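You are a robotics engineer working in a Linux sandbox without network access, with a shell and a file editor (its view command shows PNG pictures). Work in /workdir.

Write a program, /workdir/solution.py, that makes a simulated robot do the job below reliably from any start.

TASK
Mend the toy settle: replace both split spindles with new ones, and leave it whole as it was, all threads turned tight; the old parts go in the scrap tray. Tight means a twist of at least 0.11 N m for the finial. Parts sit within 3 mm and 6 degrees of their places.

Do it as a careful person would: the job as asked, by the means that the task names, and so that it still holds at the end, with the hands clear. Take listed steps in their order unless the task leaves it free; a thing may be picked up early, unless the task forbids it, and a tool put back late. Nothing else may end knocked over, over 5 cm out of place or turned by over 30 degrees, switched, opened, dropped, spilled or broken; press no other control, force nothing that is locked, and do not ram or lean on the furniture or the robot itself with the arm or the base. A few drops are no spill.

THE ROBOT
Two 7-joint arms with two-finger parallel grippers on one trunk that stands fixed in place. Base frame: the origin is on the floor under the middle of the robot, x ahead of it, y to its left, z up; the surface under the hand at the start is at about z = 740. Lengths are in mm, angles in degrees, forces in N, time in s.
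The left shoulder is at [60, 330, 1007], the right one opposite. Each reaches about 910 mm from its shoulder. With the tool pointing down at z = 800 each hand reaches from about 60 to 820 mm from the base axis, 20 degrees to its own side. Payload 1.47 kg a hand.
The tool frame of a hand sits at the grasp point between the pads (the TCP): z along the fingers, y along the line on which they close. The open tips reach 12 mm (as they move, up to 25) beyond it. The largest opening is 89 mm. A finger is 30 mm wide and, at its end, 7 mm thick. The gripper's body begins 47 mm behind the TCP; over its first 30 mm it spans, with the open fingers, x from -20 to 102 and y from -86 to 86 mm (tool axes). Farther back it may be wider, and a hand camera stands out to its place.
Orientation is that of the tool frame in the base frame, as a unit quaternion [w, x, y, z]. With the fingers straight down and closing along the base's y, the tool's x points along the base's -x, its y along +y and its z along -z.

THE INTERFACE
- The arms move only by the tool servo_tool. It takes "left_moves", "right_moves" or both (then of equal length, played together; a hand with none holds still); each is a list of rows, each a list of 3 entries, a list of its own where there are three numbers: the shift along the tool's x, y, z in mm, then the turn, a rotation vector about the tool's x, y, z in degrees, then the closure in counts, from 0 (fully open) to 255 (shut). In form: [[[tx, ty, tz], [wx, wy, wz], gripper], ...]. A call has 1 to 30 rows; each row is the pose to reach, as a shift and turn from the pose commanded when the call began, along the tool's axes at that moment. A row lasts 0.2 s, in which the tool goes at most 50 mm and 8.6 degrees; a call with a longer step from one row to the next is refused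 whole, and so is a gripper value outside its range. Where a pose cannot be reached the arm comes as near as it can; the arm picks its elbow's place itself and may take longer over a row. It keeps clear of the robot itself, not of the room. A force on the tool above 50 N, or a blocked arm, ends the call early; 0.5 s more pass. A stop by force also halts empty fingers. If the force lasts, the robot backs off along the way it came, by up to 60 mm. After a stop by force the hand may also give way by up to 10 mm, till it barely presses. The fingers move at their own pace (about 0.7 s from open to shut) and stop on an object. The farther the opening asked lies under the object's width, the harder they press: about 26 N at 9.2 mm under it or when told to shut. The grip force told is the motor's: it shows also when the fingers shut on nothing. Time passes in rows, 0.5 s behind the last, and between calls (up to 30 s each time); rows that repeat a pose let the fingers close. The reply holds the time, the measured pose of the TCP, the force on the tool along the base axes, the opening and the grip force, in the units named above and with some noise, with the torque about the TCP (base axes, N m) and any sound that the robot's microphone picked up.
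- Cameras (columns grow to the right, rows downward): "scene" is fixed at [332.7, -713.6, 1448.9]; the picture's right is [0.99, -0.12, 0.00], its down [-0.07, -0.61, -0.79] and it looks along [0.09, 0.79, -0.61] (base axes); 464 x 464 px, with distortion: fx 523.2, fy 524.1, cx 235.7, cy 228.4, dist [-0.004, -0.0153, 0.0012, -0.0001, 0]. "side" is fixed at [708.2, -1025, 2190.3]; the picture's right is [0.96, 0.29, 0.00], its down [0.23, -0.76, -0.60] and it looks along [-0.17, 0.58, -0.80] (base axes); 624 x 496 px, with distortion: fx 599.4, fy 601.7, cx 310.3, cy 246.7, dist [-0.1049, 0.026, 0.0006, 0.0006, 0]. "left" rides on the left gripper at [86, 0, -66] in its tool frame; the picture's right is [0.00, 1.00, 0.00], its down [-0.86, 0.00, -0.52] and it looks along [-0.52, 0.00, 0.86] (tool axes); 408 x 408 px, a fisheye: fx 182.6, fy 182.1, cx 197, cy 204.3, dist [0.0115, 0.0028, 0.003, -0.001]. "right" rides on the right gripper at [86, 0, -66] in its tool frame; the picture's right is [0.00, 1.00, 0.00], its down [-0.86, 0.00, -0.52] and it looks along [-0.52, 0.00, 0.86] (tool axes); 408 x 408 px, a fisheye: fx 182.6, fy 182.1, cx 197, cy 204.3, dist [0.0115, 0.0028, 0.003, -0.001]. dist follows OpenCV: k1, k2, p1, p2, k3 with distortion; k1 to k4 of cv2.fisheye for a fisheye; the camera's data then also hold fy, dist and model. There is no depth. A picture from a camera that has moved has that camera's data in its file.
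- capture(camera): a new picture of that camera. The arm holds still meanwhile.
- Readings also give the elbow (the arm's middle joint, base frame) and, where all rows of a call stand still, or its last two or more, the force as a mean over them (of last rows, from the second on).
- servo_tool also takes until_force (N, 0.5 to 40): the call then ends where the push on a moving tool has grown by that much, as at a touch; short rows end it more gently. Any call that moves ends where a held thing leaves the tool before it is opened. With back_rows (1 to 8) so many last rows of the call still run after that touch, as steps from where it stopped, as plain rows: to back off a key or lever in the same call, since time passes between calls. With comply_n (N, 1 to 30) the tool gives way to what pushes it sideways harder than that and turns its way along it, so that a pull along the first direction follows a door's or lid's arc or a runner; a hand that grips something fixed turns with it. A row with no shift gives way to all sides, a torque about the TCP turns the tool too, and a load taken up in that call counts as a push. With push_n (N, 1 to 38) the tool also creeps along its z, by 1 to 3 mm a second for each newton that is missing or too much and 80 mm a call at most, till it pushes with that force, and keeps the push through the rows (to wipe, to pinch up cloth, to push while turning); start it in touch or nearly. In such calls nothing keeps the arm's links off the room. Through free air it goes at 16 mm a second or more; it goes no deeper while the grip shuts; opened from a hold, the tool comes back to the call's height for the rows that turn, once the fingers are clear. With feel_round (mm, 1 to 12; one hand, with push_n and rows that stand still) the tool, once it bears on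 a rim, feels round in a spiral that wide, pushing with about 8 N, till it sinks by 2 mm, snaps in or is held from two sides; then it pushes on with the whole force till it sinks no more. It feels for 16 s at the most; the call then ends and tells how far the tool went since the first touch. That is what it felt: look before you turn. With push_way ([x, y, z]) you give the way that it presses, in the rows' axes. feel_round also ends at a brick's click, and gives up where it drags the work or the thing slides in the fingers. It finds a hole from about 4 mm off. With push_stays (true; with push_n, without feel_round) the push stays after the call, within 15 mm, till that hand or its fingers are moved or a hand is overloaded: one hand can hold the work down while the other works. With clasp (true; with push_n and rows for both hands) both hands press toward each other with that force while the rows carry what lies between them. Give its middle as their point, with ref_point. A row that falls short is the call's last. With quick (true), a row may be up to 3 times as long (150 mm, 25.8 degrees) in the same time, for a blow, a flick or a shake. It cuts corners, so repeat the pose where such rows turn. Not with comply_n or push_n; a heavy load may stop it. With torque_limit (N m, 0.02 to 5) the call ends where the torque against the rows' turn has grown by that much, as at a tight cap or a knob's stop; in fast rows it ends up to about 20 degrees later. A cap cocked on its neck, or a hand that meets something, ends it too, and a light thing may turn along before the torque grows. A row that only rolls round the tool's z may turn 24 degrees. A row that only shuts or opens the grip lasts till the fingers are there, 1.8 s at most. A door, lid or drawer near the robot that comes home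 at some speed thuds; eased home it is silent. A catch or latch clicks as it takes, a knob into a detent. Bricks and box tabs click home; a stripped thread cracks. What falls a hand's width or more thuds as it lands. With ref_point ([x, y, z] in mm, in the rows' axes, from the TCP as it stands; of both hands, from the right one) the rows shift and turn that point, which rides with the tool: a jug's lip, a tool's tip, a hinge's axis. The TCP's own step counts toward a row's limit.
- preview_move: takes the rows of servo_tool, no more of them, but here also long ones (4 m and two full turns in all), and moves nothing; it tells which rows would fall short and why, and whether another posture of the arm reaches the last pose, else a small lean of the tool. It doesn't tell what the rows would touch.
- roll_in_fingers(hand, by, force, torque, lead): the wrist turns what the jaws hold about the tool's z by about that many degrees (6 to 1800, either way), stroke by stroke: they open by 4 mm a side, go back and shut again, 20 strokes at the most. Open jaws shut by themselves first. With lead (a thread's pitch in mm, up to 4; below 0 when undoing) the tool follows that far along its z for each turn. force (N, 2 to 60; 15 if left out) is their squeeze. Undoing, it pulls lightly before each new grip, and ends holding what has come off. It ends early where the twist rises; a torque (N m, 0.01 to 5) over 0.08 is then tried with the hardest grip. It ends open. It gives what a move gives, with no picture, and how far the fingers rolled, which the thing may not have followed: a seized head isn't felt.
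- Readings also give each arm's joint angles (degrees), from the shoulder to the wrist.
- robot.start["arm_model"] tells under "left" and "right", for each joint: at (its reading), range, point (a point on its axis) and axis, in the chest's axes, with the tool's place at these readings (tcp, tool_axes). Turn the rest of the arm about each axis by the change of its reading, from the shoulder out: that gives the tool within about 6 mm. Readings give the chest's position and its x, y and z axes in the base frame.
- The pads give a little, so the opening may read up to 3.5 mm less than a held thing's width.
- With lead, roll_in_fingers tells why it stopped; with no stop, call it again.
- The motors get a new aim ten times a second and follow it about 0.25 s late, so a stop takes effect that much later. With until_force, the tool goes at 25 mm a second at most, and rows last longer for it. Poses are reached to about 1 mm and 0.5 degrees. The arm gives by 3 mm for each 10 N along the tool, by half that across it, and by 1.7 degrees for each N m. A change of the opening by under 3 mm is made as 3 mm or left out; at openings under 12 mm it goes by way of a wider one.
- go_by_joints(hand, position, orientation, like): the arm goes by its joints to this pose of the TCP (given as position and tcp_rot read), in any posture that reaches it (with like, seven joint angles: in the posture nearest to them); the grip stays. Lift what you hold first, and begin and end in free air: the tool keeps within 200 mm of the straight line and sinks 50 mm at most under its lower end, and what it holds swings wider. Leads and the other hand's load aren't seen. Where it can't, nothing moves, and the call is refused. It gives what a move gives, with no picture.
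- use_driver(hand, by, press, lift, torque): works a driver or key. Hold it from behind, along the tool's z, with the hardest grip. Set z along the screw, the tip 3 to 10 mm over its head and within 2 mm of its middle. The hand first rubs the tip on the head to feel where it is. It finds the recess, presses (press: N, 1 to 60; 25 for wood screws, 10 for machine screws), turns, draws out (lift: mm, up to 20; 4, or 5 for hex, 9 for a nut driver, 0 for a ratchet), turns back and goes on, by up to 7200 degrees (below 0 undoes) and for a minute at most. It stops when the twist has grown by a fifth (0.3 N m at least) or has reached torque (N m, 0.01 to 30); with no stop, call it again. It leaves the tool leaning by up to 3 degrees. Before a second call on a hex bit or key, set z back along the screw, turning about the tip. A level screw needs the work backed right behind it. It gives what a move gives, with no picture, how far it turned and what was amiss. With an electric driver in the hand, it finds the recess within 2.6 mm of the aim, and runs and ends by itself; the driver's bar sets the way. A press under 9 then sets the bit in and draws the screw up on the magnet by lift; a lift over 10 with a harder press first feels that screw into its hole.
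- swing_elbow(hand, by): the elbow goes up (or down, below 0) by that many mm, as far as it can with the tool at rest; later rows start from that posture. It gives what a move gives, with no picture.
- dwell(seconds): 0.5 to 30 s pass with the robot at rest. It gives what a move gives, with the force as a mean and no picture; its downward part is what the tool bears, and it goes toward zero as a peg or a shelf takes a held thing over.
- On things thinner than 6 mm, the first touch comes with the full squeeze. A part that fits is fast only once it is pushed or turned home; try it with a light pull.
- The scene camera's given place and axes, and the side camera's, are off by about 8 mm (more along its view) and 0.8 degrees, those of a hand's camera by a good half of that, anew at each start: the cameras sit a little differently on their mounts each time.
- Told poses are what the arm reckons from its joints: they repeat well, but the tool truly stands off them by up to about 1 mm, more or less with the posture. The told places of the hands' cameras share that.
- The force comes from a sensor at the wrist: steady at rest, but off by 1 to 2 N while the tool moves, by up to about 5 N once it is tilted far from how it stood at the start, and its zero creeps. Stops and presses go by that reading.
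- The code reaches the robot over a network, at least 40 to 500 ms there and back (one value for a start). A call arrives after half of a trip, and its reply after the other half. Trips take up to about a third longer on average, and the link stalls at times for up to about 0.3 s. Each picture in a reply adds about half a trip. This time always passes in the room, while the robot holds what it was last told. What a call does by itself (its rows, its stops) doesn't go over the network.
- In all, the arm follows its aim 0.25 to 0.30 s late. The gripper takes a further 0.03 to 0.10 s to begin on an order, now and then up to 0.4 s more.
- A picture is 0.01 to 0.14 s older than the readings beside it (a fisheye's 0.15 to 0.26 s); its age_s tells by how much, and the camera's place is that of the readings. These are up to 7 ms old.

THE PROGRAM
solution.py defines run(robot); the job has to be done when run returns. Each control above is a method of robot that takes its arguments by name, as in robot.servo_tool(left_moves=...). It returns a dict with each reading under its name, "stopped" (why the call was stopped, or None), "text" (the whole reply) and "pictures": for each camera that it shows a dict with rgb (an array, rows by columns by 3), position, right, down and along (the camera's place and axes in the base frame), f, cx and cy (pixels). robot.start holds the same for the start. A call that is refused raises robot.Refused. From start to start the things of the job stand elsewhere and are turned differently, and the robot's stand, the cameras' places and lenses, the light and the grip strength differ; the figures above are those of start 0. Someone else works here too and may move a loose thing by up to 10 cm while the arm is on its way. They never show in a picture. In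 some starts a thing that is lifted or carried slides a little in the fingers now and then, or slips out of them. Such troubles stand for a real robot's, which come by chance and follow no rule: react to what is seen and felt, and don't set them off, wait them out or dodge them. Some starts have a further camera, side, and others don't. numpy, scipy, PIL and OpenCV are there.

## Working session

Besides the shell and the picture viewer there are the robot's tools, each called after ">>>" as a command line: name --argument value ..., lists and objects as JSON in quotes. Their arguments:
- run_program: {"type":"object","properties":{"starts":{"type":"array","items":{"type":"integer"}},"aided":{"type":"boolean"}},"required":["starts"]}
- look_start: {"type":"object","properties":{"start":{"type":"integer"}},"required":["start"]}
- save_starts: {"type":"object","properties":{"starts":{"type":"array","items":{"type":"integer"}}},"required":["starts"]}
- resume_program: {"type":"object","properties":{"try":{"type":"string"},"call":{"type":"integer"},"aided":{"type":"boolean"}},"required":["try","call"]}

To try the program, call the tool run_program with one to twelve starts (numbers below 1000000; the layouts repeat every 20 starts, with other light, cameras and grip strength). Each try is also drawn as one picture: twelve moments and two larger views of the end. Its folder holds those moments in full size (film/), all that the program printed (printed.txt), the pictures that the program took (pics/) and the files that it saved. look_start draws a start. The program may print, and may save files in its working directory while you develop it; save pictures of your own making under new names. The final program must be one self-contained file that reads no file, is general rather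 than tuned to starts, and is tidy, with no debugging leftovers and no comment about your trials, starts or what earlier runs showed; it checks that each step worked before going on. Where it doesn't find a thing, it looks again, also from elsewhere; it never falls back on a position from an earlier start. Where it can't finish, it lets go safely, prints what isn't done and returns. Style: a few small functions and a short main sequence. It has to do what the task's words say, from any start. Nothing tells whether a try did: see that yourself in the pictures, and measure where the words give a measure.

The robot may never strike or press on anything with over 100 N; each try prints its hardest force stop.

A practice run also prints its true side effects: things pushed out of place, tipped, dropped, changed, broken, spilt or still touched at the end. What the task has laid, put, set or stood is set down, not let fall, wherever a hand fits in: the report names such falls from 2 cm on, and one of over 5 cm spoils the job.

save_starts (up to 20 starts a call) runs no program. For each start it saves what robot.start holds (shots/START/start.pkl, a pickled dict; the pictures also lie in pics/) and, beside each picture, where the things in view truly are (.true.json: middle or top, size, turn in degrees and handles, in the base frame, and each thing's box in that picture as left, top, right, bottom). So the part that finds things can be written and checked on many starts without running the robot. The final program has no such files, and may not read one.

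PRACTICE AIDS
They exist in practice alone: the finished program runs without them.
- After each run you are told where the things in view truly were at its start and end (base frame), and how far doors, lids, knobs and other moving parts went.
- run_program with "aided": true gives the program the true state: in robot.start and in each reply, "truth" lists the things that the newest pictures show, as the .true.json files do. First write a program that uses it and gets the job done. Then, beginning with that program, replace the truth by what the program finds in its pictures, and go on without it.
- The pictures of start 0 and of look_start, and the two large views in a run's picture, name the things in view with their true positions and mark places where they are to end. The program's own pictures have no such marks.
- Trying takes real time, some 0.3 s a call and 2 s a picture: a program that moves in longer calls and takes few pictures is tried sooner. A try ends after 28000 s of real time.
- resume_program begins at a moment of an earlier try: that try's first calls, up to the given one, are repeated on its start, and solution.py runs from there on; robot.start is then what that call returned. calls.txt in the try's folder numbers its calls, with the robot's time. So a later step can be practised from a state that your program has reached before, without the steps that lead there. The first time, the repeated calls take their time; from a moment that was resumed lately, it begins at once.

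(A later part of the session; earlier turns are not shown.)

```bash
cd /workdir; ls runs/025 runs/026 | head -60; ls runs/025/* | head -30; cat dev/debug.py dev/wrap.py dev/inject.py dev/x4.py dev/x3.py dev/slips2.py
```

```text
import time as _time, pickle as _pickle
class Guard:
    """development wrapper: watchdog, log, saved pictures"""
    def __init__(s,robot,calls=500,secs=1200):
        s._r=robot; s._n=0; s._t0=_time.time(); s._calls=calls; s._secs=secs; s.Refused=robot.Refused; s.k=0; s.tag=''; s.extra=None; s.cur='left'
        s.start=dict(robot.start)
        if 'left_position' not in s.start: s.start.update(robot.dwell(seconds=0.5))
        if 'arm_model' not in s.start: s.start['arm_model']={'left':{'point':[[60,330,0]]},'right':{'point':[[60,-330,0]]}}
        s.last=s.start; s.log=open('log.txt','w')
    def __getattr__(s,name):
        f=getattr(s._r,name)
        def call(**k):
            s._n+=1
            if s._n>s._calls or _time.time()-s._t0>s._secs: raise SystemExit('watchdog')
            rep=f(**k)
            if name=='capture':
                _pickle.dump({'pic':rep['pictures'][k['camera']],'cam':k['camera'],'truth':rep.get('truth'),'extra':getattr(s,'extra',None),'read':{a:b for a,b in s.last.items() if a!='pictures'}},open(f'snap_{s.k:03d}_{s.tag}.pkl','wb'))
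                s.log.write(f'{s._n} capture {k["camera"]} snap_{s.k:03d}_{s.tag}\n'); s.k+=1; s.truth=rep.get('truth')
            elif 'left_position' in rep:
                s.last=rep
                for h in ('left','right'):
                    if h+'_moves' in k or k.get('hand')==h or name=='dwell' and h==s.cur:
                        s.cur=h
                        extra=' | '.join(l for l in rep['text'].split('\n') if not any(l.startswith(x) for x in('left_','right_','chest','t:','left joints allow','right joints allow')))
                        opts={a:b for a,b in k.items() if not a.endswith('_moves') and a!='hand'}
                        s.log.write(f"{s._n} {name[:5]} {opts or ''} t={rep['t']} rt={_time.time()-s._t0:.0f} {h[0]} {rep[h+'_position']} q{rep[h+'_tcp_rot']} F{rep[h+'_ft_force']} T{rep[h+'_ft_torque']} w{rep[h+'_gripper_width']}/{rep[h+'_finger_force']} el{rep[h+'_elbow']} J{rep[h+'_joint angles']} {extra}\n")
            if rep.get('truth'):
                s.truth=rep['truth']
                line='; '.join('%s %s %s %s'%(t['name'][:6],[int(c) for c in t['centre']],int(t['yaw']),t['tilt']) for t in rep['truth'] if 'centre' in t and t['name'] in ALL+('spindle block','scrap tray'))
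                items=set(line.split('; ')); new=items-getattr(s,'_seen',set()); s._seen=items
                if new: s.log.write('      T '+'; '.join(sorted(new))+'\n')
            s.log.flush()
            return rep
        return call
def snap(robot,cam,tag):
    _time.sleep(0.3); robot.tag=tag; return robot.capture(camera=cam)
def tr(rep,name): return [t for t in rep['truth'] if t['name']==name]
def ptruth(rep,*names):
    print('   ','; '.join('%s %s %s %s'%(t['name'][:8],t['centre'],t['yaw'],t['tilt']) for t in rep['truth'] if t['name'] in names))
ALL=('finial','toy settle seat','crest rail','split spindle','cream spindle')
def settle_true(rep):
    P=np.array([t['centre'][:2] for t in rep['truth'] if 'spindle' in t['name'] and abs(t['centre'][2]-867)<2])
    s=tr(rep,'toy settle seat')[0]; yaw=s['yaw']+90
    B=turn([0,0,yaw]); c=np.array(s['centre'][:2]+[0])+B@[36,0,0]
    k=np.round((P-c[:2])@B[:2,1]/36)*36
    c[:2]=np.mean(np.vstack([P-k[:,None]*B[:2,1],c[:2]]),0)
    return c,yaw,B
def show(h,tag=''):
    print(tag,'t',h.reply['t'],h.read('position'),'F',h.read('ft_force'),'T',h.read('ft_torque'),'w',h.read('gripper_width'),h.read('finger_force'),'el',h.read('elbow'),'J',h.read('joint angles'),(h.reply['stopped'] or '')[:60])
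def hands(robot):
    L,R=Hand(robot,'left'),Hand(robot,'right')
    for h in (L,R): h.closure=255 if h.read('finger_force')>5 else closure_for(h.read('gripper_width'))
    return L,R

import sys as _sys, traceback as _tb
_run, _fit = run, fit
_G = [None]
def _caller(skip=2):
    names=[f.name for f in _tb.extract_stack()[:-skip] if not f.name.startswith(('<','_')) and f.name not in('run','look','call','fit')]
    return '.'.join(names[-3:])
def fit(shape,pose,views,slack,*a,**k):
    p,s=_fit(shape,pose,views,slack,*a,**k)
    name=[n for n in ('SETTLE','SEAT','SEAT_FRONT','LOOSE_RAIL','BLOCK','TRAY','KNOB') if globals()[n] is shape]
    if s>0.2 or not ('seen_in' in _caller() or 'sightings' in _caller()):
        _G[0].log.write('      fit %s %s %s %s %.2f%s\n'%(_caller().split('.')[-1],name[0] if name else '?',np.round(p[0],1).tolist(),np.round(turn_of(p[1]),1).tolist(),s,' mount %s'%np.round(views[0].hand.mount,2).tolist() if k.get('calibrate') else ''))
    return p,s
_look=Hand.look
def _look2(self):
    _G[0].tag=_caller(1); _G[0].extra={'mount':self.mount,'camera':self.camera}
    return _look(self)
Hand.look=_look2
_init=Trouble.__init__
def _tinit(self,*a):
    _init(self,*a); _G[0].log.write('!!! TROUBLE %s in %s\n'%(a[0],_caller(1))); print('   (trouble t=%s call %d: %s in %s)'%(_G[0].last['t'],_G[0]._n,a[0],_caller(1)))
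Trouble.__init__=_tinit
def run(robot):
    _G[0]=Guard(robot,CALLS,SECS)
    _run(_G[0])
    print('t',_G[0].last['t'],'calls',_G[0]._n,'real',int(_time.time()-_G[0]._t0))
CALLS,SECS=1500,3600

_best=Job.best_grip
def _best2(self,part,pose):
    m,A=part.lying(pose); T=[t for t in (_G[0].__dict__.get('truth') or []) if 'centre' in t]
    near=min(T,key=lambda t:np.linalg.norm(vec(*t['centre'])-m)) if T else None
    print('   seen',part.name,self.settle.local(m).round(0),'yaw %.0f slope %.0f up %.2f'%(heading(A),np.degrees(np.arcsin(A[2,1])),pose[1][2,2]),near and (near['name'],(vec(*near['centre'])-m).round(1)))
    hand,tool,square=_best(self,part,pose); rel=compose(inverse((m,A)),tool); lean,yaw=lean_and_yaw(rel[1])
    print('   grip',hand.side,square,rel[0].round(0),'lean',lean.round(0),'yaw %.0f'%yaw,'call',_G[0]._n)
    return hand,tool,square
Job.best_grip=_best2

# dev only: lets go of a carried part at a chosen length of its way
_servo=Hand.servo
PLAN={'way':None,'gone':0.0}
def _servo2(self,rows,**options):
    if not self.load or PLAN['way'] is None or options: return _servo(self,rows,**options)
    lengths=[PLAN['gone']+np.linalg.norm(r[0]) for r in rows]
    k=[i for i,l in enumerate(lengths) if l>PLAN['way']]
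    if not k:
        PLAN['gone']=lengths[-1]; return _servo(self,rows,**options)
    k=k[0]; wide=closure_for(self.width+7); PLAN['way']=None
    rows=[(r[0],r[1],SHUT if i<k else wide) for i,r in enumerate(rows[:k+2])]
    rows.append(rows[-1]); part=self.load; self.load=None
    _servo(self,rows); _G[0].log.write('### DROP at %s\n'%np.round(self.pose()[0]))
    self.shut()
    raise Trouble(f"the {part.name} slipped out of the {self.side} hand (injected)",part)
Hand.servo=_servo2
def arm(way): PLAN.update(way=way,gone=0.0)
CALLS,SECS=1500,2700
_run0=_run
def _run(robot):
    rng=np.random.default_rng(int(abs(robot.start['left_position'][0]*977+robot.start['right_position'][1]*131)))
    todo={'scrap_spindle':(rng.integers(2),rng.uniform(110,380)), ('take_off_rail','put_on_rail')[rng.integers(2)]:(0,rng.uniform(90,300))}
    print(todo)
    for name,(skip,way) in todo.items():
        def patch(name=name,skip=skip,way=way,old=getattr(Job,name),count=[0]):
            def step(self,*a):
                count[0]+=1
                if count[0]==skip+1: arm(way)
                try: return old(self,*a)
                finally: arm(None)
            setattr(Job,name,step)
        patch()
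    _run0(robot)
CALLS,SECS=600,1500
def _run(robot):
    rng=np.random.default_rng(int(abs(robot.start['left_position'][0]*977+robot.start['right_position'][1]*131)))
    job=Job(robot); L,R=job.hands; settle=job.settle
    job.survey()
    job.take_new_spindle(25)
    arm(rng.uniform(100,330))
    try:
        hover(L, settle, (120, 165, 225), 285); L.go(settle.at(120,-72,205)); L.go(settle.at(120,100,205))
    except Trouble as why: print(why)
    try:
        job.draw_back(); job.retrieve(NEW_SPINDLE)
        L.look(); R.look(); robot.capture(camera='scene')
        t=min(tr({'truth':robot.truth},'cream spindle'),key=lambda t:np.linalg.norm(vec(*t['centre'])-L.aim[0]))
        print('held',(vec(*t['centre'])-L.pose()[0])@L.pose()[1],t['tilt'])
        hover(L,job.block,(0,25,225),270)
        feel_in(L, job.block.at(0,25,100), vec(-8,0,0), 10); L.press(7); L.open(28); L.shift(100*UP); L.look()
    except (Trouble,robot.Refused) as why: print('FAILED',why)
import sys,re,glob,pickle,numpy as np
for f in sorted(glob.glob('/workdir/runs/0[12]*/log.txt')):
    t=open(f).read()
    if not re.search(r'!!!.*slipped(?!.*injected)',t) and not f.endswith('021_start50/log.txt'): continue
    fs=sorted(glob.glob(f[:-7]+'snap*'))[-3:]; T={}
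    for g in fs:
        for x in pickle.load(open(g,'rb'))['truth'] or []:
            if 'centre' in x: T[(x['name'],tuple(np.round(np.array(x['centre'])/5)))]=x
    T=list(T.values()); s=[x for x in T if x['name']=='toy settle seat']
    if not s: print(f,'no seat'); continue
    s=np.array(s[0]['centre'][:2]+[740])
    print(f[14:-8],re.findall(r'!!!.*slipped.* in (.*)',t)[:1],[(x['name'][:6],(np.array(x['centre'])-s).astype(int).tolist(),int(x['yaw']),x['tilt']) for x in T if x['name']=='crest rail' or x['name'] in('finial','split spindle','cream spindle') and x['tilt']>10])ls: cannot access 'runs/025': No such file or directory
ls: cannot access 'runs/026': No such file or directory
ls: cannot access 'runs/025/*': No such file or directory
```

```bash
cd /workdir; ls runs | tail -30; ls runs/025_start2* | grep -v snap | head -30; python3 dev/slips2.py; for d in runs/025_*; do echo "== $d"; cat $d/printed.txt | head -20; done
```

```text
023_start5
023_start8
024_start0
024_start1
024_start2
024_start3
025_start19
025_start20
025_start28
025_start34
025_start35
025_start39
025_start5
025_start50
025_start51
025_start52
025_start53
025_start8
026_start0
026_start1
026_start11
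026_start13
026_start17
026_start2
026_start3
026_start4
026_start6
026_start7
026_start8
026_start9
runs/025_start20:
calls.txt
film
film.png
log.txt
pics
printed.txt
solution.py

runs/025_start28:
calls.txt
film
film.png
log.txt
pics
printed.txt
solution.py
018_start19 ['go.servo.check_load'] [('crest ', [-158, -112, 20], -91, 0), ('split ', [78, -253, 13], -85, 90), ('split ', [83, -286, 13], -85, 90)]
018_start21 ['go.servo.check_load'] [('crest ', [-67, -51, 12], -112, 90), ('split ', [107, -266, 12], -101, 90), ('split ', [99, -303, 13], -101, 90)]
018_start26 ['go.servo.check_load'] [('crest ', [-240, 0, 7], -90, 48), ('split ', [114, -227, 13], -76, 90), ('split ', [121, -260, 13], -77, 90)]
018_start29 ['go.servo.check_load'] [('crest ', [-160, -111, 20], -90, 0), ('split ', [-113, -259, 8], -151, 90)]
018_start8 ['go.servo.check_load'] [('crest ', [-101, 19, 20], -68, 0), ('split ', [163, -251, 13], -101, 90), ('split ', [155, -289, 13], -103, 90)]
019_start19 ['go.servo.check_load'] [('cream ', [144, -72, 8], 111, 90), ('crest ', [-144, -102, 20], -89, 0), ('split ', [78, -252, 13], -84, 90), ('split ', [82, -285, 13], -84, 90)]
019_start34 ['go.servo.check_load'] [('crest ', [-91, -86, 12], -79, 90)]
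020_start28 ['go.servo.check_load'] [('cream ', [108, -25, 8], 15, 90), ('crest ', [-143, -102, 20], -89, 0), ('split ', [164, -253, 13], -102, 90), ('split ', [155, -285, 13], -103, 90)]
020_start35 ['go.servo.check_load'] [('crest ', [-154, -38, 12], -92, 90)]
021_start39 ['go.servo.check_load'] [('crest ', [-145, -101, 20], -90, 0), ('split ', [-104, -191, 22], -87, 112)]
021_start50 ['go.servo.check_load'] [('crest ', [-144, -75, 20], -91, 0)]
022_start2 ['hover.travel.go'] [('cream ', [91, 43, 8], -178, 90), ('crest ', [-148, -49, 20], -99, 0), ('finial', [-89, -137, 15], 47, 144), ('split ', [157, -53, 8], -121, 90), ('split ', [-9, -171, 8], -93, 90)]
023_start5 ['go'] [('cream ', [122, 12, 8], 2, 90), ('crest ', [36, 0, 188], -90, 0)]
023_start8 ['go'] [('cream ', [125, -7, 8], 4, 90), ('crest ', [36, 0, 188], -90, 0)]
025_start19 ['go.servo.check_load'] [('crest ', [36, 0, 188], -90, 0), ('split ', [80, -254, 13], -84, 90), ('split ', [83, -289, 13], -84, 90)]
025_start53 ['go.servo.check_load'] [('crest ', [36, 0, 188], -90, 0), ('split ', [156, -268, 13], -101, 90), ('split ', [147, -301, 13], -100, 90)]
026_start1 ['step.take_off_rail.go'] [('crest ', [36, -1, 188], -91, 0), ('split ', [105, -274, 13], -102, 90), ('split ', [99, -303, 13], -101, 90)]
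026_start7 ['scrap_spindle.pull_spindle.go'] [('cream ', [79, -25, 8], 172, 90), ('crest ', [-143, -101, 20], -90, 0), ('split ', [95, -274, 13], -96, 90), ('split ', [89, -307, 13], 84, 90)]
== runs/025_start19
   (trouble t=547.6 call 339: the rail slipped out of the left hand in go.servo.check_load)
the rail slipped out of the left hand
   seen rail [-143.  -74.   20.] yaw 1 slope 0 up 1.00 ('crest rail', array([-0.5, -0.1, -0. ]))
   grip right True [ 0. 30. 18.] lean [-0.  0.  0.] yaw -90 call 382
The settle is mended.
t 947.6 calls 558 real 1051
== runs/025_start20
The settle is mended.
t 877.3 calls 495 real 941
== runs/025_start28
The settle is mended.
t 878.2 calls 478 real 966
== runs/025_start34
The settle is mended.
t 876.0 calls 477 real 979
== runs/025_start35
The settle is mended.
t 838.1 calls 478 real 888
== runs/025_start39
The settle is mended.
t 852.4 calls 482 real 942
== runs/025_start5
The settle is mended.
t 837.7 calls 485 real 901
== runs/025_start50
The settle is mended.
t 848.0 calls 483 real 960
== runs/025_start51
The settle is mended.
t 842.7 calls 475 real 933
== runs/025_start52
The settle is mended.
t 883.5 calls 484 real 960
== runs/025_start53
   (trouble t=615.2 call 338: the rail slipped out of the left hand in go.servo.check_load)
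the rail slipped out of the left hand
   seen rail [-137.  -49.   20.] yaw 1 slope 0 up 1.00 ('crest rail', array([ 0.1,  0.7, -0. ]))
   grip right True [ 0. 30. 18.] lean [ 0.  0. -0.] yaw -90 call 382
   (trouble t=939.3 call 527: the part does not go into its place in attempt.put_on_finial.feel_in)
the part does not go into its place
The settle is mended.
t 1190.9 calls 643 real 1274
== runs/025_start8
   (trouble t=598.7 call 356: the rail does not go down in put_together.attempt.put_on_rail)
the rail does not go down
   (trouble t=615.8 call 365: the left hand was stopped on its way: stopped in row 6 (left hand): the arm was blocked (forearm on something outside); the commanded pose is now the measured one in hover.travel.go)
the left hand was stopped on its way: stopped in row 6 (left hand): the arm was blocked (forearm on something outside); the commanded pose is now the measured one
   (trouble t=620.2 call 367: the left hand was stopped on its way: stopped in row 4 (left hand): the arm was blocked (forearm on something outside); the commanded pose is now the measured one in hover.travel.go)
the left hand was stopped on its way: stopped in row 4 (left hand): the arm was blocked (forearm on something outside); the commanded pose is now the measured one
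   (trouble t=622.6 call 368: the left hand was stopped on its way: stopped in row 4 (left hand): the arm was blocked (forearm on something outside); the commanded pose is now the measured one in hover.travel.go)
the left hand was stopped on its way: stopped in row 4 (left hand): the arm was blocked (forearm on something outside); the commanded pose is now the measured one
   (trouble t=624.7 call 369: the left hand was stopped on its way: stopped in row 4 (left hand): the arm was blocked (forearm on something outside); the commanded pose is now the measured one in hover.travel.go)
the left hand was stopped on its way: stopped in row 4 (left hand): the arm was blocked (forearm on something outside); the commanded pose is now the measured one
   (trouble t=627.0 call 370: the left hand was stopped on its way: stopped in row 4 (left hand): the arm was blocked (forearm on something outside); the commanded pose is now the measured one in hover.travel.go)
the left hand was stopped on its way: stopped in row 4 (left hand): the arm was blocked (forearm on something outside); the commanded pose is now the measured one
Stopped: the left hand was stopped on its way: stopped in row 4 (left hand): the arm was blocked (forearm on something outside); the commanded pose is now the measured one. Not done: putting the rail and the finials back, tightening the finials.
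   (trouble t=629.2 call 371: the left hand was stopped on its way: stopped in row 4 (left hand): the arm was blocked (forearm on something outside); the commanded pose is now the measured one in put_aside.travel.go)
The hands may not be clear: the left hand was stopped on its way: stopped in row 4 (left hand): the arm was blocked (forearm on something outside); the commanded pose is now the measured one.
t 629.2 calls 371 real 721
```

```bash
cd /workdir; for d in runs/026_*; do echo "== $d"; grep -v "^the \|^no hand" $d/printed.txt | cut -c1-210 | head -24; done
```

```text
== runs/026_start0
{'scrap_spindle': (np.int64(0), 229.22244724794527), 'put_on_rail': (0, 165.82357471777203)}
   (trouble t=354.8 call 198: the split spindle slipped out of the right hand (injected) in hover.travel.go)
   seen split spindle [   1. -209.    7.] yaw -89 slope 0 up 0.00 ('split spindle', array([ 0.5, -0.7,  0.6]))
   grip right True [ 0.  0. 18.] lean [-0.  0.  0.] yaw 90 call 242
   (trouble t=708.2 call 407: the rail slipped out of the left hand (injected) in step.put_on_rail.go)
   seen rail [-97. -27.  20.] yaw 9 slope -0 up 1.00 ('crest rail', array([-0.5, -0.8, -0. ]))
   grip right False [-5. 30. 25.] lean [  0. -12.   0.] yaw -90 call 450
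   seen rail [-144.  122.   20.] yaw -1 slope 0 up 1.00 ('crest rail', array([-1.4, -1.1, -0. ]))
   grip right True [ 0. 30. 18.] lean [-0. -0.  0.] yaw -90 call 504
The settle is mended.
t 1243.9 calls 684 real 1464
== runs/026_start1
{'scrap_spindle': (np.int64(1), 157.43069348223798), 'take_off_rail': (0, 222.3098650825979)}
   (trouble t=292.6 call 170: the rail slipped out of the left hand (injected) in step.take_off_rail.go)
   seen rail [-119.  -44.   20.] yaw 1 slope -0 up 1.00 ('crest rail', array([-0.1, -0.3,  0. ]))
   grip right False [-5. 30. 25.] lean [ -0. -12.   0.] yaw -90 call 213
   seen rail [-147.  120.   20.] yaw -0 slope -0 up 1.00 ('crest rail', array([-0.4,  0.1,  0. ]))
   grip right True [-0. 30. 18.] lean [ 0. -0.  0.] yaw -90 call 267
   (trouble t=570.1 call 333: the split spindle slipped out of the right hand (injected) in scrap_spindle.pull_spindle.go)
   seen split spindle [  83. -111.    7.] yaw 13 slope 0 up 0.00 ('split spindle', array([-0.9,  0.5,  0.6]))
   grip right False [  0. -30.  22.] lean [20. -0.  0.] yaw -90 call 376
   (trouble t=662.1 call 383: the split spindle slipped out of the right hand in ease.servo.check_load)
   seen split spindle [  86. -113.    7.] yaw 14 slope 0 up 0.00 ('split spindle', array([-0.3,  0.2,  0.6]))
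   grip right False [  0. -30.  22.] lean [20. -0.  0.] yaw -90 call 427
   seen split spindle [-149.  121.    7.] yaw -0 slope -0 up -0.00 ('split spindle', array([-0.9,  0.2, -0.4]))
   grip right True [ 0.  0. 18.] lean [ 0. -0.  0.] yaw 90 call 482
The settle is mended.
t 1324.4 calls 745 real 1494
== runs/026_start11
{'scrap_spindle': (np.int64(1), 171.86347680566197), 'take_off_rail': (0, 121.7266445926543)}
   (trouble t=361.7 call 170: the rail slipped out of the left hand (injected) in step.take_off_rail.go)
   seen rail [-177.   -6.   12.] yaw 29 slope -0 up -0.00 ('crest rail', array([-0.7, -0.2,  0. ]))
   grip right True [ 0. 30. 18.] lean [ 0. -0.  0.] yaw -90 call 214
   (trouble t=502.2 call 228: the right hand was stopped on its way: stopped in row 28 (right hand): the arm was blocked (forearm on something outside); the commanded pose is now the measured one in retrieve.pa
   seen rail [-149.  154.   12.] yaw -2 slope 0 up -0.00 ('crest rail', array([-1. , -1.6,  0. ]))
   grip right False [ 0. 36. 22.] lean [20. -0.  0.] yaw -90 call 278
   seen rail [-150.  121.   12.] yaw -0 slope 0 up -0.00 ('crest rail', array([-0.9, -1.2,  0. ]))
   grip right False [ 0. 36. 22.] lean [20. -0.  0.] yaw -90 call 334
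   seen rail [-151.  120.   12.] yaw 0 slope -0 up 0.00 ('crest rail', array([-0.3, -1.2, -0. ]))
   grip right False [ 0. 36. 22.] lean [20. -0.  0.] yaw -90 call 390
   (trouble t=902.7 call 403: the rail cannot be taken squarely in take_apart.attempt.retrieve)
   seen rail [-148.  120.   12.] yaw 0 slope 0 up -0.00 ('crest rail', array([-0.6, -1.5,  0. ]))
   grip right False [ 0. 36. 22.] lean [20. -0.  0.] yaw -90 call 446
   seen rail [-149.  121.   12.] yaw -0 slope 0 up 0.00 ('crest rail', array([-0.9, -1.6, -0. ]))
   grip right False [ 0. 36. 22.] lean [20. -0.  0.] yaw -90 call 501
   seen rail [-150.  121.   12.] yaw -0 slope 0 up 0.00 ('crest rail', array([-1.1, -1.5, -0. ]))
   grip right False [ 0. 36. 22.] lean [20. -0.  0.] yaw -90 call 556
   (trouble t=1268.4 call 569: the rail cannot be taken squarely in take_apart.attempt.retrieve)
   seen rail [-150.  120.   12.] yaw -0 slope 0 up 0.00 ('crest rail', array([-0.1, -2.1, -0. ]))
   grip right False [-0. 36. 22.] lean [20. -0.  0.] yaw -90 call 612
   (trouble t=1379.7 call 620: the fingers did not close on the rail in retrieve.pick_up.grip)
   seen rail [-122.  198.   12.] yaw 0 slope 0 up 0.00 ('crest rail', array([-1.7, -1. , -0. ]))
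   grip right False [ 0. 36. 22.] lean [20. -0.  0.] yaw -90 call 663
== runs/026_start13
{'scrap_spindle': (np.int64(1), 280.73169244673494), 'take_off_rail': (0, 126.65949545808027)}
   (trouble t=298.7 call 171: the rail slipped out of the left hand (injected) in step.take_off_rail.go)
   (trouble t=416.1 call 249: the rail is not to be found in attempt.retrieve.search)
   (trouble t=547.2 call 324: the rail is not to be found in attempt.retrieve.search)
   (trouble t=682.0 call 399: the rail is not to be found in attempt.retrieve.search)
   (trouble t=815.5 call 474: the rail is not to be found in attempt.retrieve.search)
   (trouble t=939.4 call 549: the rail is not to be found in attempt.retrieve.search)
Stopped: the rail is not to be found. Not done: taking the settle apart, putting the split spindles in the tray, fitting the new spindles, putting the rail and the finials back, tightening the finials.
t 962.6 calls 551 real 1139
== runs/026_start17
{'scrap_spindle': (np.int64(0), 313.6915949369135), 'take_off_rail': (0, 185.94532069390735)}
   (trouble t=341.6 call 171: the rail slipped out of the left hand (injected) in step.take_off_rail.go)
   seen rail [-100.  -34.   20.] yaw -0 slope 0 up 1.00 ('crest rail', array([ 0.9, -0.9, -0. ]))
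   grip right False [-5. 30. 25.] lean [  0. -12.   0.] yaw -90 call 215
   (trouble t=467.6 call 234: the right hand did not reach [ 305.  292. 1060.] in stand_by.travel.go)
   (trouble t=471.8 call 238: the right hand did not reach [ 305.  291. 1055.] in attempt.draw_back.go)
   (trouble t=475.9 call 242: the right hand did not reach [ 305.  291. 1055.] in attempt.draw_back.go)
   (trouble t=480.0 call 246: the right hand did not reach [ 305.  291. 1055.] in attempt.draw_back.go)
   (trouble t=484.2 call 250: the right hand did not reach [ 305.  291. 1055.] in attempt.draw_back.go)
Stopped: the right hand did not reach [ 305.  291. 1055.]. Not done: taking the settle apart, putting the split spindles in the tray, fitting the new spindles, putting the rail and the finials back, tightening 
   (trouble t=488.4 call 254: the right hand did not reach [ 305.  291. 1055.] in let_go.draw_back.go)
The hands may not be clear: the right hand did not reach [ 305.  291. 1055.].
t 488.4 calls 254 real 527
== runs/026_start2
{'scrap_spindle': (np.int64(0), 138.48606596826835), 'take_off_rail': (0, 249.38423085177223)}
   (trouble t=289.7 call 171: the rail slipped out of the left hand (injected) in step.take_off_rail.go)
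   seen rail [-163.  -48.   12.] yaw 1 slope -0 up 0.00 ('crest rail', array([ 0.3, -0.1,  0. ]))
   grip right True [ 0. 30. 18.] lean [ 0.  0. -0.] yaw -90 call 215
   (trouble t=460.9 call 268: the split spindle slipped out of the right hand (injected) in scrap_spindle.pull_spindle.go)
   seen split spindle [  63. -152.    7.] yaw -91 slope 0 up 0.00 ('split spindle', array([-0. ,  0.3,  0.6]))
   grip right False [ 0. 36. 18.] lean [ 0.  0. -0.] yaw 90 call 311
   seen split spindle [-155.  121.    7.] yaw -0 slope 0 up 0.00 ('split spindle', array([0.6, 0.2, 0.6]))
   grip right True [ 0. -0. 18.] lean [ 0. -0.  0.] yaw 90 call 368
The settle is mended.
t 1183.1 calls 670 real 1390
== runs/026_start3
{'scrap_spindle': (np.int64(1), 330.49061691165673), 'put_on_rail': (0, 100.16415761824688)}
   (trouble t=405.1 call 231: the split spindle slipped out of the right hand (injected) in hover.travel.go)
   seen split spindle [  13. -214.    7.] yaw -90 slope -0 up -0.00 ('split spindle', array([-0. , -0.8,  0.6]))
   grip right True [ 0.  0. 18.] lean [-0. -0.  0.] yaw 90 call 275
   (trouble t=697.6 call 399: the rail slipped out of the left hand (injected) in step.put_on_rail.go)
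   seen rail [-134.  -47.   20.] yaw 0 slope 0 up 1.00 ('crest rail', array([ 0.5, -1.1, -0. ]))
   grip right True [ 0. 30. 18.] lean [-0. -0.  0.] yaw -90 call 443
The settle is mended.
t 1133.3 calls 628 real 1354
== runs/026_start4
{'scrap_spindle': (np.int64(0), 346.5872880746794), 'take_off_rail': (0, 225.83926385968232)}
   (trouble t=290.9 call 170: the rail slipped out of the left hand (injected) in step.take_off_rail.go)
   seen rail [-123.  -42.   20.] yaw -6 slope 0 up 1.00 ('crest rail', array([ 0.7, -0.1,  0. ]))
   grip right False [-5. 30. 25.] lean [  0. -12.   0.] yaw -90 call 214
   seen rail [-147.  120.   20.] yaw -0 slope -0 up 1.00 ('crest rail', array([ 0.1, -0.3,  0. ]))
   grip right True [ 0. 30. 18.] lean [-0.  0.  0.] yaw -90 call 268
   (trouble t=533.3 call 305: the split spindle slipped out of the right hand (injected) in hover.travel.go)
   seen split spindle [  98. -266.   30.] yaw -106 slope -18 up -0.30 ('split spindle', array([ 6.2, -0.5, -2.1]))
   grip right False [  0. -46.  21.] lean [-12.   0.   0.] yaw -90 call 383
   (trouble t=688.7 call 390: the fingers did not close on the split spindle in retrieve.pick_up.grip)
   seen split spindle [  98. -266.   30.] yaw -106 slope -20 up -0.34 ('split spindle', array([ 6.3, -0.8, -2.2]))
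   grip right False [ -0. -46.  21.] lean [-12.   0.   0.] yaw -90 call 468
   (trouble t=841.2 call 475: the fingers did not close on the split spindle in retrieve.pick_up.grip)
   seen split spindle [  98. -266.   30.] yaw -105 slope -20 up -0.34 ('split spindle', array([ 6.2, -0.7, -2.1]))
   grip right False [  0. -46.  21.] lean [-12.   0.   0.] yaw -90 call 553
   (trouble t=989.6 call 560: the fingers did not close on the split spindle in retrieve.pick_up.grip)
   seen split spindle [  99. -266.   30.] yaw -105 slope -20 up -0.34 ('split spindle', array([ 5.6, -0.5, -2.9]))
   grip right False [  0. -46.  21.] lean [-12.   0.   0.] yaw -90 call 638
   (trouble t=1137.3 call 645: the fingers did not close on the split spindle in retrieve.pick_up.grip)
   seen split spindle [ 102. -266.   28.] yaw -103 slope -19 up -0.33 ('split spindle', array([ 4.2, -0.1, -1.2]))
   grip right False [ -0. -46.  21.] lean [-12.   0.   0.] yaw -90 call 723
   seen split spindle [-150.  125.    7.] yaw 1 slope -0 up -0.00 ('split spindle', array([-0.2,  0.4, -0.4]))
   grip right True [ 0.  0. 18.] lean [-0.  0.  0.] yaw 90 call 779
   (trouble t=1403.0 call 787: the fingers did not close on the split spindle in retrieve.pick_up.grip)
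== runs/026_start6
{'scrap_spindle': (np.int64(0), 208.33211067434675), 'take_off_rail': (0, 163.54989277891647)}
   (trouble t=294.8 call 171: the rail slipped out of the left hand (injected) in step.take_off_rail.go)
   seen rail [-89. -29.  20.] yaw 4 slope 0 up 1.00 ('crest rail', array([ 0.8, -1.9,  0. ]))
   (trouble t=354.3 call 215: no hand can get at the rail in retrieve.pick_up.best_grip)
   seen rail [-89. -30.  20.] yaw 4 slope -0 up 1.00 ('crest rail', array([ 0.9, -1.8,  0. ]))
   (trouble t=418.2 call 255: no hand can get at the rail in retrieve.pick_up.best_grip)
   seen rail [-89. -29.  20.] yaw 4 slope 0 up 1.00 ('crest rail', array([ 0.9, -2. ,  0. ]))
   (trouble t=482.3 call 295: no hand can get at the rail in retrieve.pick_up.best_grip)
   seen rail [-89. -29.  20.] yaw 4 slope 0 up 1.00 ('crest rail', array([ 0.9, -2. ,  0. ]))
   (trouble t=547.2 call 335: no hand can get at the rail in retrieve.pick_up.best_grip)
   seen rail [-89. -29.  20.] yaw 4 slope -0 up 1.00 ('crest rail', array([ 0.8, -2.1,  0. ]))
   (trouble t=610.6 call 375: no hand can get at the rail in retrieve.pick_up.best_grip)
Stopped: no hand can get at the rail. Not done: taking the settle apart, putting the split spindles in the tray, fitting the new spindles, putting the rail and the finials back, tightening the finials.
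t 626.2 calls 377 real 747
== runs/026_start7
{'scrap_spindle': (np.int64(0), 164.20488640131614), 'put_on_rail': (0, 262.46406894204813)}
   (trouble t=346.8 call 198: the split spindle slipped out of the right hand (injected) in scrap_spindle.pull_spindle.go)
   seen split spindle [   2. -179.    7.] yaw -89 slope -0 up -0.00 ('split spindle', array([-0.3, -0.4,  0.6]))
   grip right False [ 5.  0. 22.] lean [ 0. 12. -0.] yaw 90 call 242
   seen split spindle [-149.  118.    7.] yaw 1 slope -0 up -0.00 ('split spindle', array([-0. ,  1.1, -0.4]))
   grip right True [ 0. -0. 18.] lean [ 0. -0.  0.] yaw 90 call 299
   (trouble t=749.5 call 419: the new spindle slipped out of the left hand in ease.servo.check_load)
   seen new spindle [ 79. -27.   7.] yaw -8 slope 0 up 0.00 ('cream spindle', array([-0.1,  0.5,  0.6]))
   (trouble t=809.0 call 463: no hand can get at the new spindle in retrieve.pick_up.best_grip)
   seen new spindle [ 79. -27.   7.] yaw -8 slope 0 up 0.00 ('cream spindle', array([0. , 0.4, 0.6]))
   (trouble t=864.7 call 503: no hand can get at the new spindle in retrieve.pick_up.best_grip)
   seen new spindle [ 79. -26.   7.] yaw -8 slope 0 up 0.00 ('cream spindle', array([0.1, 0.4, 0.6]))
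   (trouble t=920.7 call 543: no hand can get at the new spindle in retrieve.pick_up.best_grip)
   seen new spindle [ 79. -26.   7.] yaw -8 slope 0 up 0.00 ('cream spindle', array([-0. , -0. ,  0.6]))
   (trouble t=978.6 call 583: no hand can get at the new spindle in retrieve.pick_up.best_grip)
   seen new spindle [ 79. -27.   7.] yaw -8 slope 0 up 0.00 ('cream spindle', array([0.2, 0.1, 0.6]))
   (trouble t=1035.4 call 623: no hand can get at the new spindle in retrieve.pick_up.best_grip)
Stopped: no hand can get at the new spindle. Not done: fitting the new spindles, putting the rail and the finials back, tightening the finials.
t 1041.8 calls 625 real 1120
== runs/026_start8
{'scrap_spindle': (np.int64(1), 129.7098665088481), 'take_off_rail': (0, 179.82433199395945)}
   (trouble t=296.0 call 171: the rail slipped out of the left hand (injected) in step.take_off_rail.go)
   seen rail [-79. -30.  20.] yaw 2 slope 0 up 1.00 ('crest rail', array([-0.3, -0.2, -0. ]))
   (trouble t=352.1 call 214: no hand can get at the rail in retrieve.pick_up.best_grip)
   seen rail [-79. -30.  20.] yaw 2 slope 0 up 1.00 ('crest rail', array([-0.3, -0.1, -0. ]))
   (trouble t=416.9 call 254: no hand can get at the rail in retrieve.pick_up.best_grip)
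   seen rail [-79. -30.  20.] yaw 2 slope 0 up 1.00 ('crest rail', array([-0.2,  0.1, -0. ]))
   (trouble t=482.4 call 294: no hand can get at the rail in retrieve.pick_up.best_grip)
   seen rail [-79. -30.  20.] yaw 2 slope 0 up 1.00 ('crest rail', array([-0.2, -0.1, -0. ]))
   (trouble t=544.5 call 334: no hand can get at the rail in retrieve.pick_up.best_grip)
   seen rail [-80. -30.  20.] yaw 2 slope 0 up 1.00 ('crest rail', array([-0.2, -0.1, -0. ]))
   (trouble t=608.1 call 374: no hand can get at the rail in retrieve.pick_up.best_grip)
Stopped: no hand can get at the rail. Not done: taking the settle apart, putting the split spindles in the tray, fitting the new spindles, putting the rail and the finials back, tightening the finials.
t 623.2 calls 376 real 745
== runs/026_start9
{'scrap_spindle': (np.int64(0), 198.26495397042854), 'take_off_rail': (0, 251.22548527753045)}
   (trouble t=291.5 call 171: the rail slipped out of the left hand (injected) in step.take_off_rail.go)
   seen rail [-135.  -50.   20.] yaw -1 slope -0 up 1.00 ('crest rail', array([1.2, 0.6, 0. ]))
   grip right True [ 0. 30. 18.] lean [ 0.  0. -0.] yaw -90 call 215
   (trouble t=425.1 call 251: the split spindle slipped out of the right hand (injected) in hover.travel.go)
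   seen split spindle [ -16. -191.    7.] yaw -89 slope -0 up -0.00 ('split spindle', array([-0.5,  0.8,  0.6]))
   grip right False [ 5.  0. 22.] lean [ 0. 12. -0.] yaw 90 call 294
   seen split spindle [-147.  120.    7.] yaw -0 slope -0 up -0.00 ('split spindle', array([0.5, 0.1, 0.6]))
   grip right True [ 0. -0. 18.] lean [-0.  0.  0.] yaw 90 call 351
   (trouble t=637.5 call 359: the fingers did not close on the split spindle in retrieve.pick_up.grip)
   seen split spindle [-104.   86.    7.] yaw 31 slope 0 up 0.00 ('split spindle', array([ 0.6, -0.1, -0.4]))
   grip right False [-0.  4. 22.] lean [-40.   0.   0.] yaw 90 call 402
   (trouble t=756.0 call 423: the right hand did not reach [ 258.  163. 1060.] in stand_by.travel.go)
   (trouble t=759.4 call 427: the right hand did not reach [ 258.  160. 1055.] in attempt.draw_back.go)
   (trouble t=762.5 call 431: the right hand did not reach [ 256.  154. 1055.] in attempt.draw_back.go)
   (trouble t=766.2 call 435: the right hand did not reach [ 256.  151. 1055.] in attempt.draw_back.go)
Stopped: the right hand did not reach [ 256.  151. 1055.]. Not done: putting the split spindles in the tray, fitting the new spindles, putting the rail and the finials back, tightening the finials.
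   (trouble t=769.5 call 439: the right hand did not reach [ 254.  148. 1055.] in let_go.draw_back.go)
The hands may not be clear: the right hand did not reach [ 254.  148. 1055.].
t 769.5 calls 439 real 866
```

```bash
cd /workdir; cat dev/lg.py; python3 dev/lg.py 026_start9 410 427 1 | cut -c1-330; echo; python3 dev/lg.py 026_start17 228 236 1 | cut -c1-330; echo; python3 dev/lg.py 026_start11 219 229 1 | cut -c1-330
```

```text
import sys,re
# lg.py run from to : compact log
f,a,b=sys.argv[1],int(sys.argv[2]),int(sys.argv[3]); n=0
import glob
for l in open(glob.glob(f'/workdir/runs/{f}/log.txt')[0]):
    m=re.match(r'(\d+) ',l)
    if m: n=int(m.group(1))
    if a<=n<=b:
        if len(sys.argv)<5: l=re.sub(r' rt=\d+| el\[.*?\]| J\[.*?\]| q\[.*?\]','',l)
        l=re.sub(r'the commanded pose now.*|\{.seconds.: 0.5\}','',l).replace(', ',' ')
        print(l.rstrip()[:420])
410 servo  t=734.8 rt=829 r [303.5 129.1 999.0] q[0.168 0.818 -0.463 0.298] F[-0.4 -0.3 0.1] T[0.07 -0.11 0.06] w14.3/27.8 el[101.9 -136.2 1229.1] J[79.2 31.6 -5.2 72.5 -26.1 103.9 133.0]
      T split  [306 125 976] -152 91
411 servo  t=736.5 rt=831 r [256.8 129.0 999.6] q[0.168 0.818 -0.462 0.298] F[-0.2 -0.1 0.2] T[0.07 -0.09 0.04] w14.3/27.6 el[88.0 -143.1 1237.0] J[82.5 29.3 -3.6 75.5 -24.8 105.4 137.6]
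      T split  [259 125 977] -152 91
412 servo  t=737.7 rt=832 r [257.1 128.8 999.5] q[0.086 0.667 -0.662 0.332] F[-0.2 -0.2 0.3] T[0.07 -0.09 0.03] w14.3/27.7 el[81.9 -141.0 1236.0] J[85.7 29.7 -8.2 75.3 -23.0 105.2 167.0]
      T split  [265 127 977] -168 87
413 servo  t=740.0 rt=834 r [258.8 157.3 998.6] q[0.217 0.666 -0.666 0.256] F[-0.4 -0.3 0.1] T[0.06 -0.12 0.06] w14.3/27.9 el[128.1 -63.2 1120.0] J[77.1 57.7 -7.7 26.5 -11.3 131.9 155.9] right hand out of reach approached as far as the arm can: row 8 (row 8: the arm is stretched; short by 5.0 mm and 2.0 degrees)
      T split  [260 153 975] -179 90
414 servo  t=743.7 rt=839 r [258.2 163.1 803.8] q[0.24 0.667 -0.662 0.243] F[-0.4 -0.5 0.4] T[0.11 -0.12 0.06] w14.3/28.2 el[129.9 -61.9 1115.2] J[76.4 58.7 -5.6 56.6 -7.3 102.9 162.2]
      T split  [258 158 781] 178 91
415 servo {'until_force': 3.0} t=748.3 rt=844 r [258.2 162.8 770.4] q[0.239 0.667 -0.662 0.242] F[-0.4 -0.5 0.7] T[0.07 -0.13 0.06] w14.3/28.1 el[132.0 -56.9 1101.9] J[76.3 61.4 -5.6 57.3 -7.0 99.6 162.7] stopped in row 20 (right hand): the force on the tool changed by as much as was asked;
      T split  [258 158 747] -180 90
416 servo  t=749.3 rt=845 r [258.2 162.7 770.4] q[0.24 0.667 -0.662 0.243] F[-0.4 -0.3 0.2] T[0.06 -0.13 0.05] w26.4/0.1 el[132.0 -56.9 1101.9] J[76.3 61.4 -5.6 57.3 -7.0 99.6 162.7]
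417 servo  t=750.0 rt=845 l [465.5 298.9 1060.2] q[-0.003 -0.256 0.967 0.002] F[0.1 -0.6 0.6] T[0.09 0.01 0.01] w60.5/0.1 el[41.9 334.1 1304.2] J[6.8 -13.8 -2.1 115.9 -0.6 78.2 -145.4]
418 servo  t=750.8 rt=846 l [465.5 298.9 1060.2] q[-0.003 -0.256 0.967 0.002] F[0.2 -0.6 0.7] T[0.09 0.04 0.0] w60.5/0.0 el[41.9 334.1 1304.2] J[6.8 -13.8 -2.1 115.9 -0.6 78.2 -145.4]
419 servo  t=751.8 rt=846 r [258.2 162.8 770.4] q[0.239 0.667 -0.662 0.242] F[-0.4 -0.4 0.3] T[0.08 -0.12 0.05] w60.5/0.0 el[132.0 -56.9 1101.9] J[76.3 61.4 -5.6 57.3 -7.0 99.6 162.7]
420 servo  t=753.5 rt=848 r [259.0 162.7 960.8] q[0.239 0.668 -0.663 0.241] F[-0.4 -0.2 0.6] T[0.09 -0.12 0.06] w60.5/0.1 el[133.0 -61.2 1111.9] J[76.2 59.3 -7.7 29.9 -8.1 128.4 156.7] right hand out of reach approached as far as the arm can: row 5 (row 5: the arm is stretched; short by 17.0 mm and 0.0 degrees)
421 servo  t=754.3 rt=849 r [259.2 161.7 963.8] q[0.239 0.667 -0.662 0.242] F[-0.4 -0.2 0.3] T[0.05 -0.11 0.05] w60.5/0.0 el[133.7 -60.2 1107.9] J[76.1 60.1 -7.9 28.0 -8.1 129.6 156.4] right hand out of reach approached as far as the arm can: row 1 (row 1: the arm is stretched; short by 29.0 mm and 0.0 degrees)
422 servo  t=755.1 rt=849 r [258.6 160.8 967.2] q[0.241 0.667 -0.662 0.243] F[-0.3 -0.4 0.2] T[0.07 -0.12 0.05] w60.5/0.0 el[136.0 -56.9 1098.0] J[76.0 62.1 -8.5 23.8 -7.8 131.9 155.8] right hand out of reach approached as far as the arm can: row 1 (row 1: the arm is stretched; short by 28.0 mm and 0.0 degrees)
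423 servo  t=756.0 rt=850 r [258.2 159.8 971.5] q[0.241 0.666 -0.663 0.243] F[-0.4 -0.3 0.2] T[0.06 -0.14 0.05] w60.5/0.0 el[134.0 -58.9 1105.3] J[77.0 60.8 -11.7 25.8 -5.6 131.3 155.1] right hand out of reach approached as far as the arm can: row 1 (row 1: the arm is stretched; short by 28.0 mm and 0.0 degrees)
!!! TROUBLE the right hand did not reach [ 258.  163. 1060.] in stand_by.travel.go
424 servo  t=757.0 rt=851 r [257.6 158.6 974.5] q[0.24 0.667 -0.662 0.242] F[-0.4 -0.3 0.4] T[0.07 -0.13 0.05] w60.5/0.0 el[131.8 -60.9 1111.1] J[77.2 59.5 -11.7 27.6 -5.7 130.7 155.1] right hand out of reach approached as far as the arm can: row 1 (row 1: the arm is stretched; short by 13.0 mm and 0.0 degrees)
425 servo  t=757.8 rt=852 r [256.7 156.9 981.9] q[0.241 0.668 -0.662 0.24] F[-0.6 -0.6 0.1] T[0.09 -0.14 0.06] w60.5/0.1 el[133.1 -60.0 1107.1] J[77.6 60.5 -15.0 24.8 -3.2 132.6 153.7] right hand out of reach approached as far as the arm can: row 1 (row 1: the arm is stretched; short by 9.0 mm and 0.0 degrees)
426 servo  t=758.6 rt=852 r [257.0 156.2 984.3] q[0.241 0.668 -0.662 0.24] F[-0.4 -0.4 0.1] T[0.07 -0.13 0.06] w60.5/0.1 el[132.8 -59.9 1108.2] J[77.6 60.3 -15.2 24.7 -3.1 132.8 153.6] right hand out of reach approached as far as the arm can: row 1 (row 1: the arm is stretched; short by 15.0 mm and 0.0 degrees)
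427 servo  t=759.4 rt=853 r [256.4 154.4 988.2] q[0.242 0.668 -0.661 0.24] F[-0.3 -0.5 0.3] T[0.08 -0.1 0.04] w60.5/0.1 el[134.0 -59.8 1108.8] J[77.6 60.2 -15.3 24.3 -3.2 133.5 153.5] right hand out of reach approached as far as the arm can: row 1 (row 1: the arm is stretched; short by 14.0 mm and 0.0 degrees)
!!! TROUBLE the right hand did not reach [ 258.  160. 1055.] in attempt.draw_back.go

228 servo  t=459.4 rt=507 l [516.1 399.8 1060.6] q[0.0 -0.258 0.966 0.001] F[-0.6 0.1 0.5] T[-0.01 -0.1 -0.01] w59.8/0.1 el[93.9 333.9 1303.0] J[-14.2 -3.6 5.3 105.5 0.3 78.0 -159.0]
229 servo  t=460.4 rt=508 l [516.1 399.8 1060.6] q[0.0 -0.258 0.966 0.001] F[-0.6 0.1 0.4] T[-0.01 -0.1 0.0] w59.8/0.0 el[93.9 333.9 1303.0] J[-14.2 -3.6 5.3 105.5 0.3 78.0 -159.0]
230 servo  t=462.0 rt=509 r [304.9 291.7 785.7] q[0.073 0.704 0.702 0.075] F[-0.4 -0.1 0.0] T[0.01 -0.04 0.01] w60.5/0.0 el[142.1 -91.0 1164.0] J[70.7 48.1 1.2 78.0 -15.9 51.0 -8.6]
231 servo  t=464.4 rt=511 r [304.8 290.7 1028.8] q[0.073 0.704 0.702 0.075] F[-0.5 -0.2 0.0] T[0.05 -0.05 0.01] w60.5/0.0 el[133.1 -112.9 1196.9] J[70.7 40.2 3.6 51.3 -13.8 85.0 -15.8] right hand out of reach approached as far as the arm can: row 7 (row 7: the arm would meet the other arm; short by 32.0 mm and 0.0 degrees)
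232 servo  t=465.6 rt=511 r [305.0 290.9 1028.2] q[0.073 0.704 0.702 0.075] F[-0.4 -0.1 0.0] T[0.03 -0.05 0.0] w60.5/0.0 el[133.0 -112.0 1197.0] J[70.7 40.3 3.6 51.3 -13.8 85.0 -15.7] right hand out of reach approached as far as the arm can: row 1 (row 1: the arm would meet the other arm; short by 31.0 mm and 0.0 degrees)
233 servo  t=466.6 rt=512 r [305.0 290.9 1028.2] q[0.073 0.704 0.702 0.075] F[-0.4 -0.1 0.0] T[0.03 -0.04 0.01] w60.5/0.0 el[133.0 -112.0 1197.0] J[70.7 40.2 3.6 51.3 -13.8 85.0 -15.7] right hand out of reach approached as far as the arm can: row 1 (row 1: the arm would meet the other arm; short by 32.0 mm and 0.0 degrees)
234 servo  t=467.6 rt=513 r [305.0 290.9 1028.2] q[0.073 0.704 0.702 0.075] F[-0.3 -0.1 0.1] T[0.04 -0.02 0.0] w60.5/0.0 el[133.0 -112.0 1197.0] J[70.7 40.3 3.6 51.3 -13.8 85.0 -15.7] right hand out of reach approached as far as the arm can: row 1 (row 1: the arm would meet the other arm; short by 32.0 mm and 0.0 degrees)
!!! TROUBLE the right hand did not reach [ 305.  292. 1060.] in stand_by.travel.go
235 servo  t=468.7 rt=513 r [305.0 290.9 1028.2] q[0.073 0.704 0.702 0.075] F[-0.4 -0.3 -0.1] T[0.05 -0.04 0.01] w60.5/0.1 el[133.0 -112.0 1197.0] J[70.7 40.3 3.6 51.3 -13.8 85.0 -15.7] right hand out of reach approached as far as the arm can: row 1 (row 1: the arm would meet the other arm; short by 13.0 mm and 0.0 degrees)
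236 servo  t=469.7 rt=514 r [305.0 290.9 1028.2] q[0.073 0.704 0.702 0.075] F[-0.3 -0.2 0.0] T[0.04 -0.02 0.0] w60.5/0.1 el[133.0 -112.0 1197.0] J[70.7 40.3 3.6 51.3 -13.8 85.0 -15.7] right hand out of reach approached as far as the arm can: row 1 (row 1: the arm would meet the other arm; short by 13.0 mm and 0.0 degrees)

219 servo  t=473.7 rt=594 r [219.6 160.6 794.5] q[0.0 0.509 0.861 0.0] F[-0.4 -0.3 0.4] T[0.06 -0.04 0.01] w55.9/0.0 el[114.0 -177.0 1257.0] J[70.0 22.9 2.0 117.7 -1.3 39.4 -45.9]
220 servo {'until_force': 3.0} t=479.8 rt=599 r [219.1 160.5 770.4] q[0.001 0.509 0.861 0.001] F[-0.3 -0.3 0.4] T[0.07 -0.03 0.01] w55.9/0.1 el[118.0 -165.1 1248.1] J[69.9 25.8 2.1 118.0 -1.6 36.1 -45.7]
221 servo  t=481.6 rt=601 r [219.5 160.5 769.5] q[0.0 0.508 0.861 0.001] F[-0.5 -0.2 0.3] T[0.07 -0.07 0.02] w38.7/27.4 el[118.0 -165.1 1248.1] J[69.9 25.9 2.2 118.1 -1.7 35.9 -45.7]
      T crest  [235 134 752] -61 90
222 servo {'until_force': 5} t=483.3 rt=603 r [219.8 159.9 789.5] q[0.0 0.508 0.861 0.001] F[-0.3 -0.4 -1.2] T[0.11 -0.01 0.01] w38.7/27.6 el[114.9 -175.0 1254.9] J[69.5 23.4 2.5 118.0 -1.6 38.6 -45.8]
      T crest  [236 133 772] -61 90
223 servo  t=484.9 rt=605 r [219.5 160.1 789.9] q[0.0 0.508 0.861 0.001] F[-0.4 -0.3 -1.0] T[0.09 -0.03 0.0] w38.7/27.5 el[114.9 -175.0 1254.9] J[69.5 23.3 2.5 118.0 -1.6 38.6 -45.8]
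      T crest  [235 133 772] -61 90
224 servo  t=488.2 rt=608 r [220.3 160.6 929.6] q[0.001 0.509 0.861 -0.002] F[-0.5 -0.2 -1.1] T[0.08 -0.03 -0.01] w38.7/27.5 el[97.3 -229.0 1284.9] J[67.8 11.0 4.4 109.7 -1.0 59.7 -46.2]
      T crest  [236 134 912] -61 90
225 servo  t=490.4 rt=611 r [262.2 140.5 930.0] q[0.001 0.509 0.861 -0.002] F[-0.3 -0.3 -0.8] T[0.1 0.0 0.0] w38.7/27.8 el[103.0 -236.0 1285.8] J[64.2 10.2 2.7 110.6 -0.6 59.5 -51.6]
      T crest  [278 114 913] -61 90
226 servo  t=492.9 rt=614 r [261.8 140.1 930.0] q[-0.002 -0.166 0.986 0.001] F[-0.2 -0.4 -0.9] T[0.09 0.02 0.01] w38.7/27.9 el[107.9 -239.0 1285.8] J[56.4 10.1 10.8 111.0 -1.9 59.1 -131.0]
      T crest  [291 151 912] 19 90
227 servo  t=494.6 rt=616 r [261.7 139.8 930.6] q[0.001 -0.17 0.985 0.002] F[-0.4 -0.4 -0.9] T[0.08 0.01 0.01] w38.7/27.3 el[106.9 -241.1 1287.1] J[56.5 9.8 10.9 111.4 -2.1 58.6 -131.2]
      T crest  [291 151 913] 19 90
228 servo  t=502.2 rt=625 r [262.7 140.0 929.1] q[-0.109 -0.131 0.729 0.663] F[2.8 0.9 -2.9] T[0.22 0.17 0.46] w38.7/27.5 el[320.8 -463.0 951.9] J[-36.8 97.8 73.4 142.3 -56.5 3.0 -142.4] the right forearm leant on something up to 58 N | hardest press of base trunk or arm so far: 54 N | stops so far: 1 | stopped in row 28 (right 
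      T crest  [287 167 928] 19 6
!!! TROUBLE the right hand was stopped on its way: stopped in row 28 (right hand): the arm was blocked (forearm on something outside); the commanded pose is now the measured one in retrieve.pass_over.go
229 servo  t=507.5 rt=631 r [263.1 139.2 1055.1] q[-0.11 -0.131 0.729 0.663] F[2.8 0.7 -3.1] T[0.25 0.19 0.44] w38.7/27.1 el[326.0 -464.1 1021.0] J[-36.9 87.6 91.5 143.0 -50.7 5.7 -127.7] the right forearm leant on something up to 11 N | hardest press of base trunk or arm so far: 54 N | stops so far: 1
      T crest  [287 166 1054] 19 6
```

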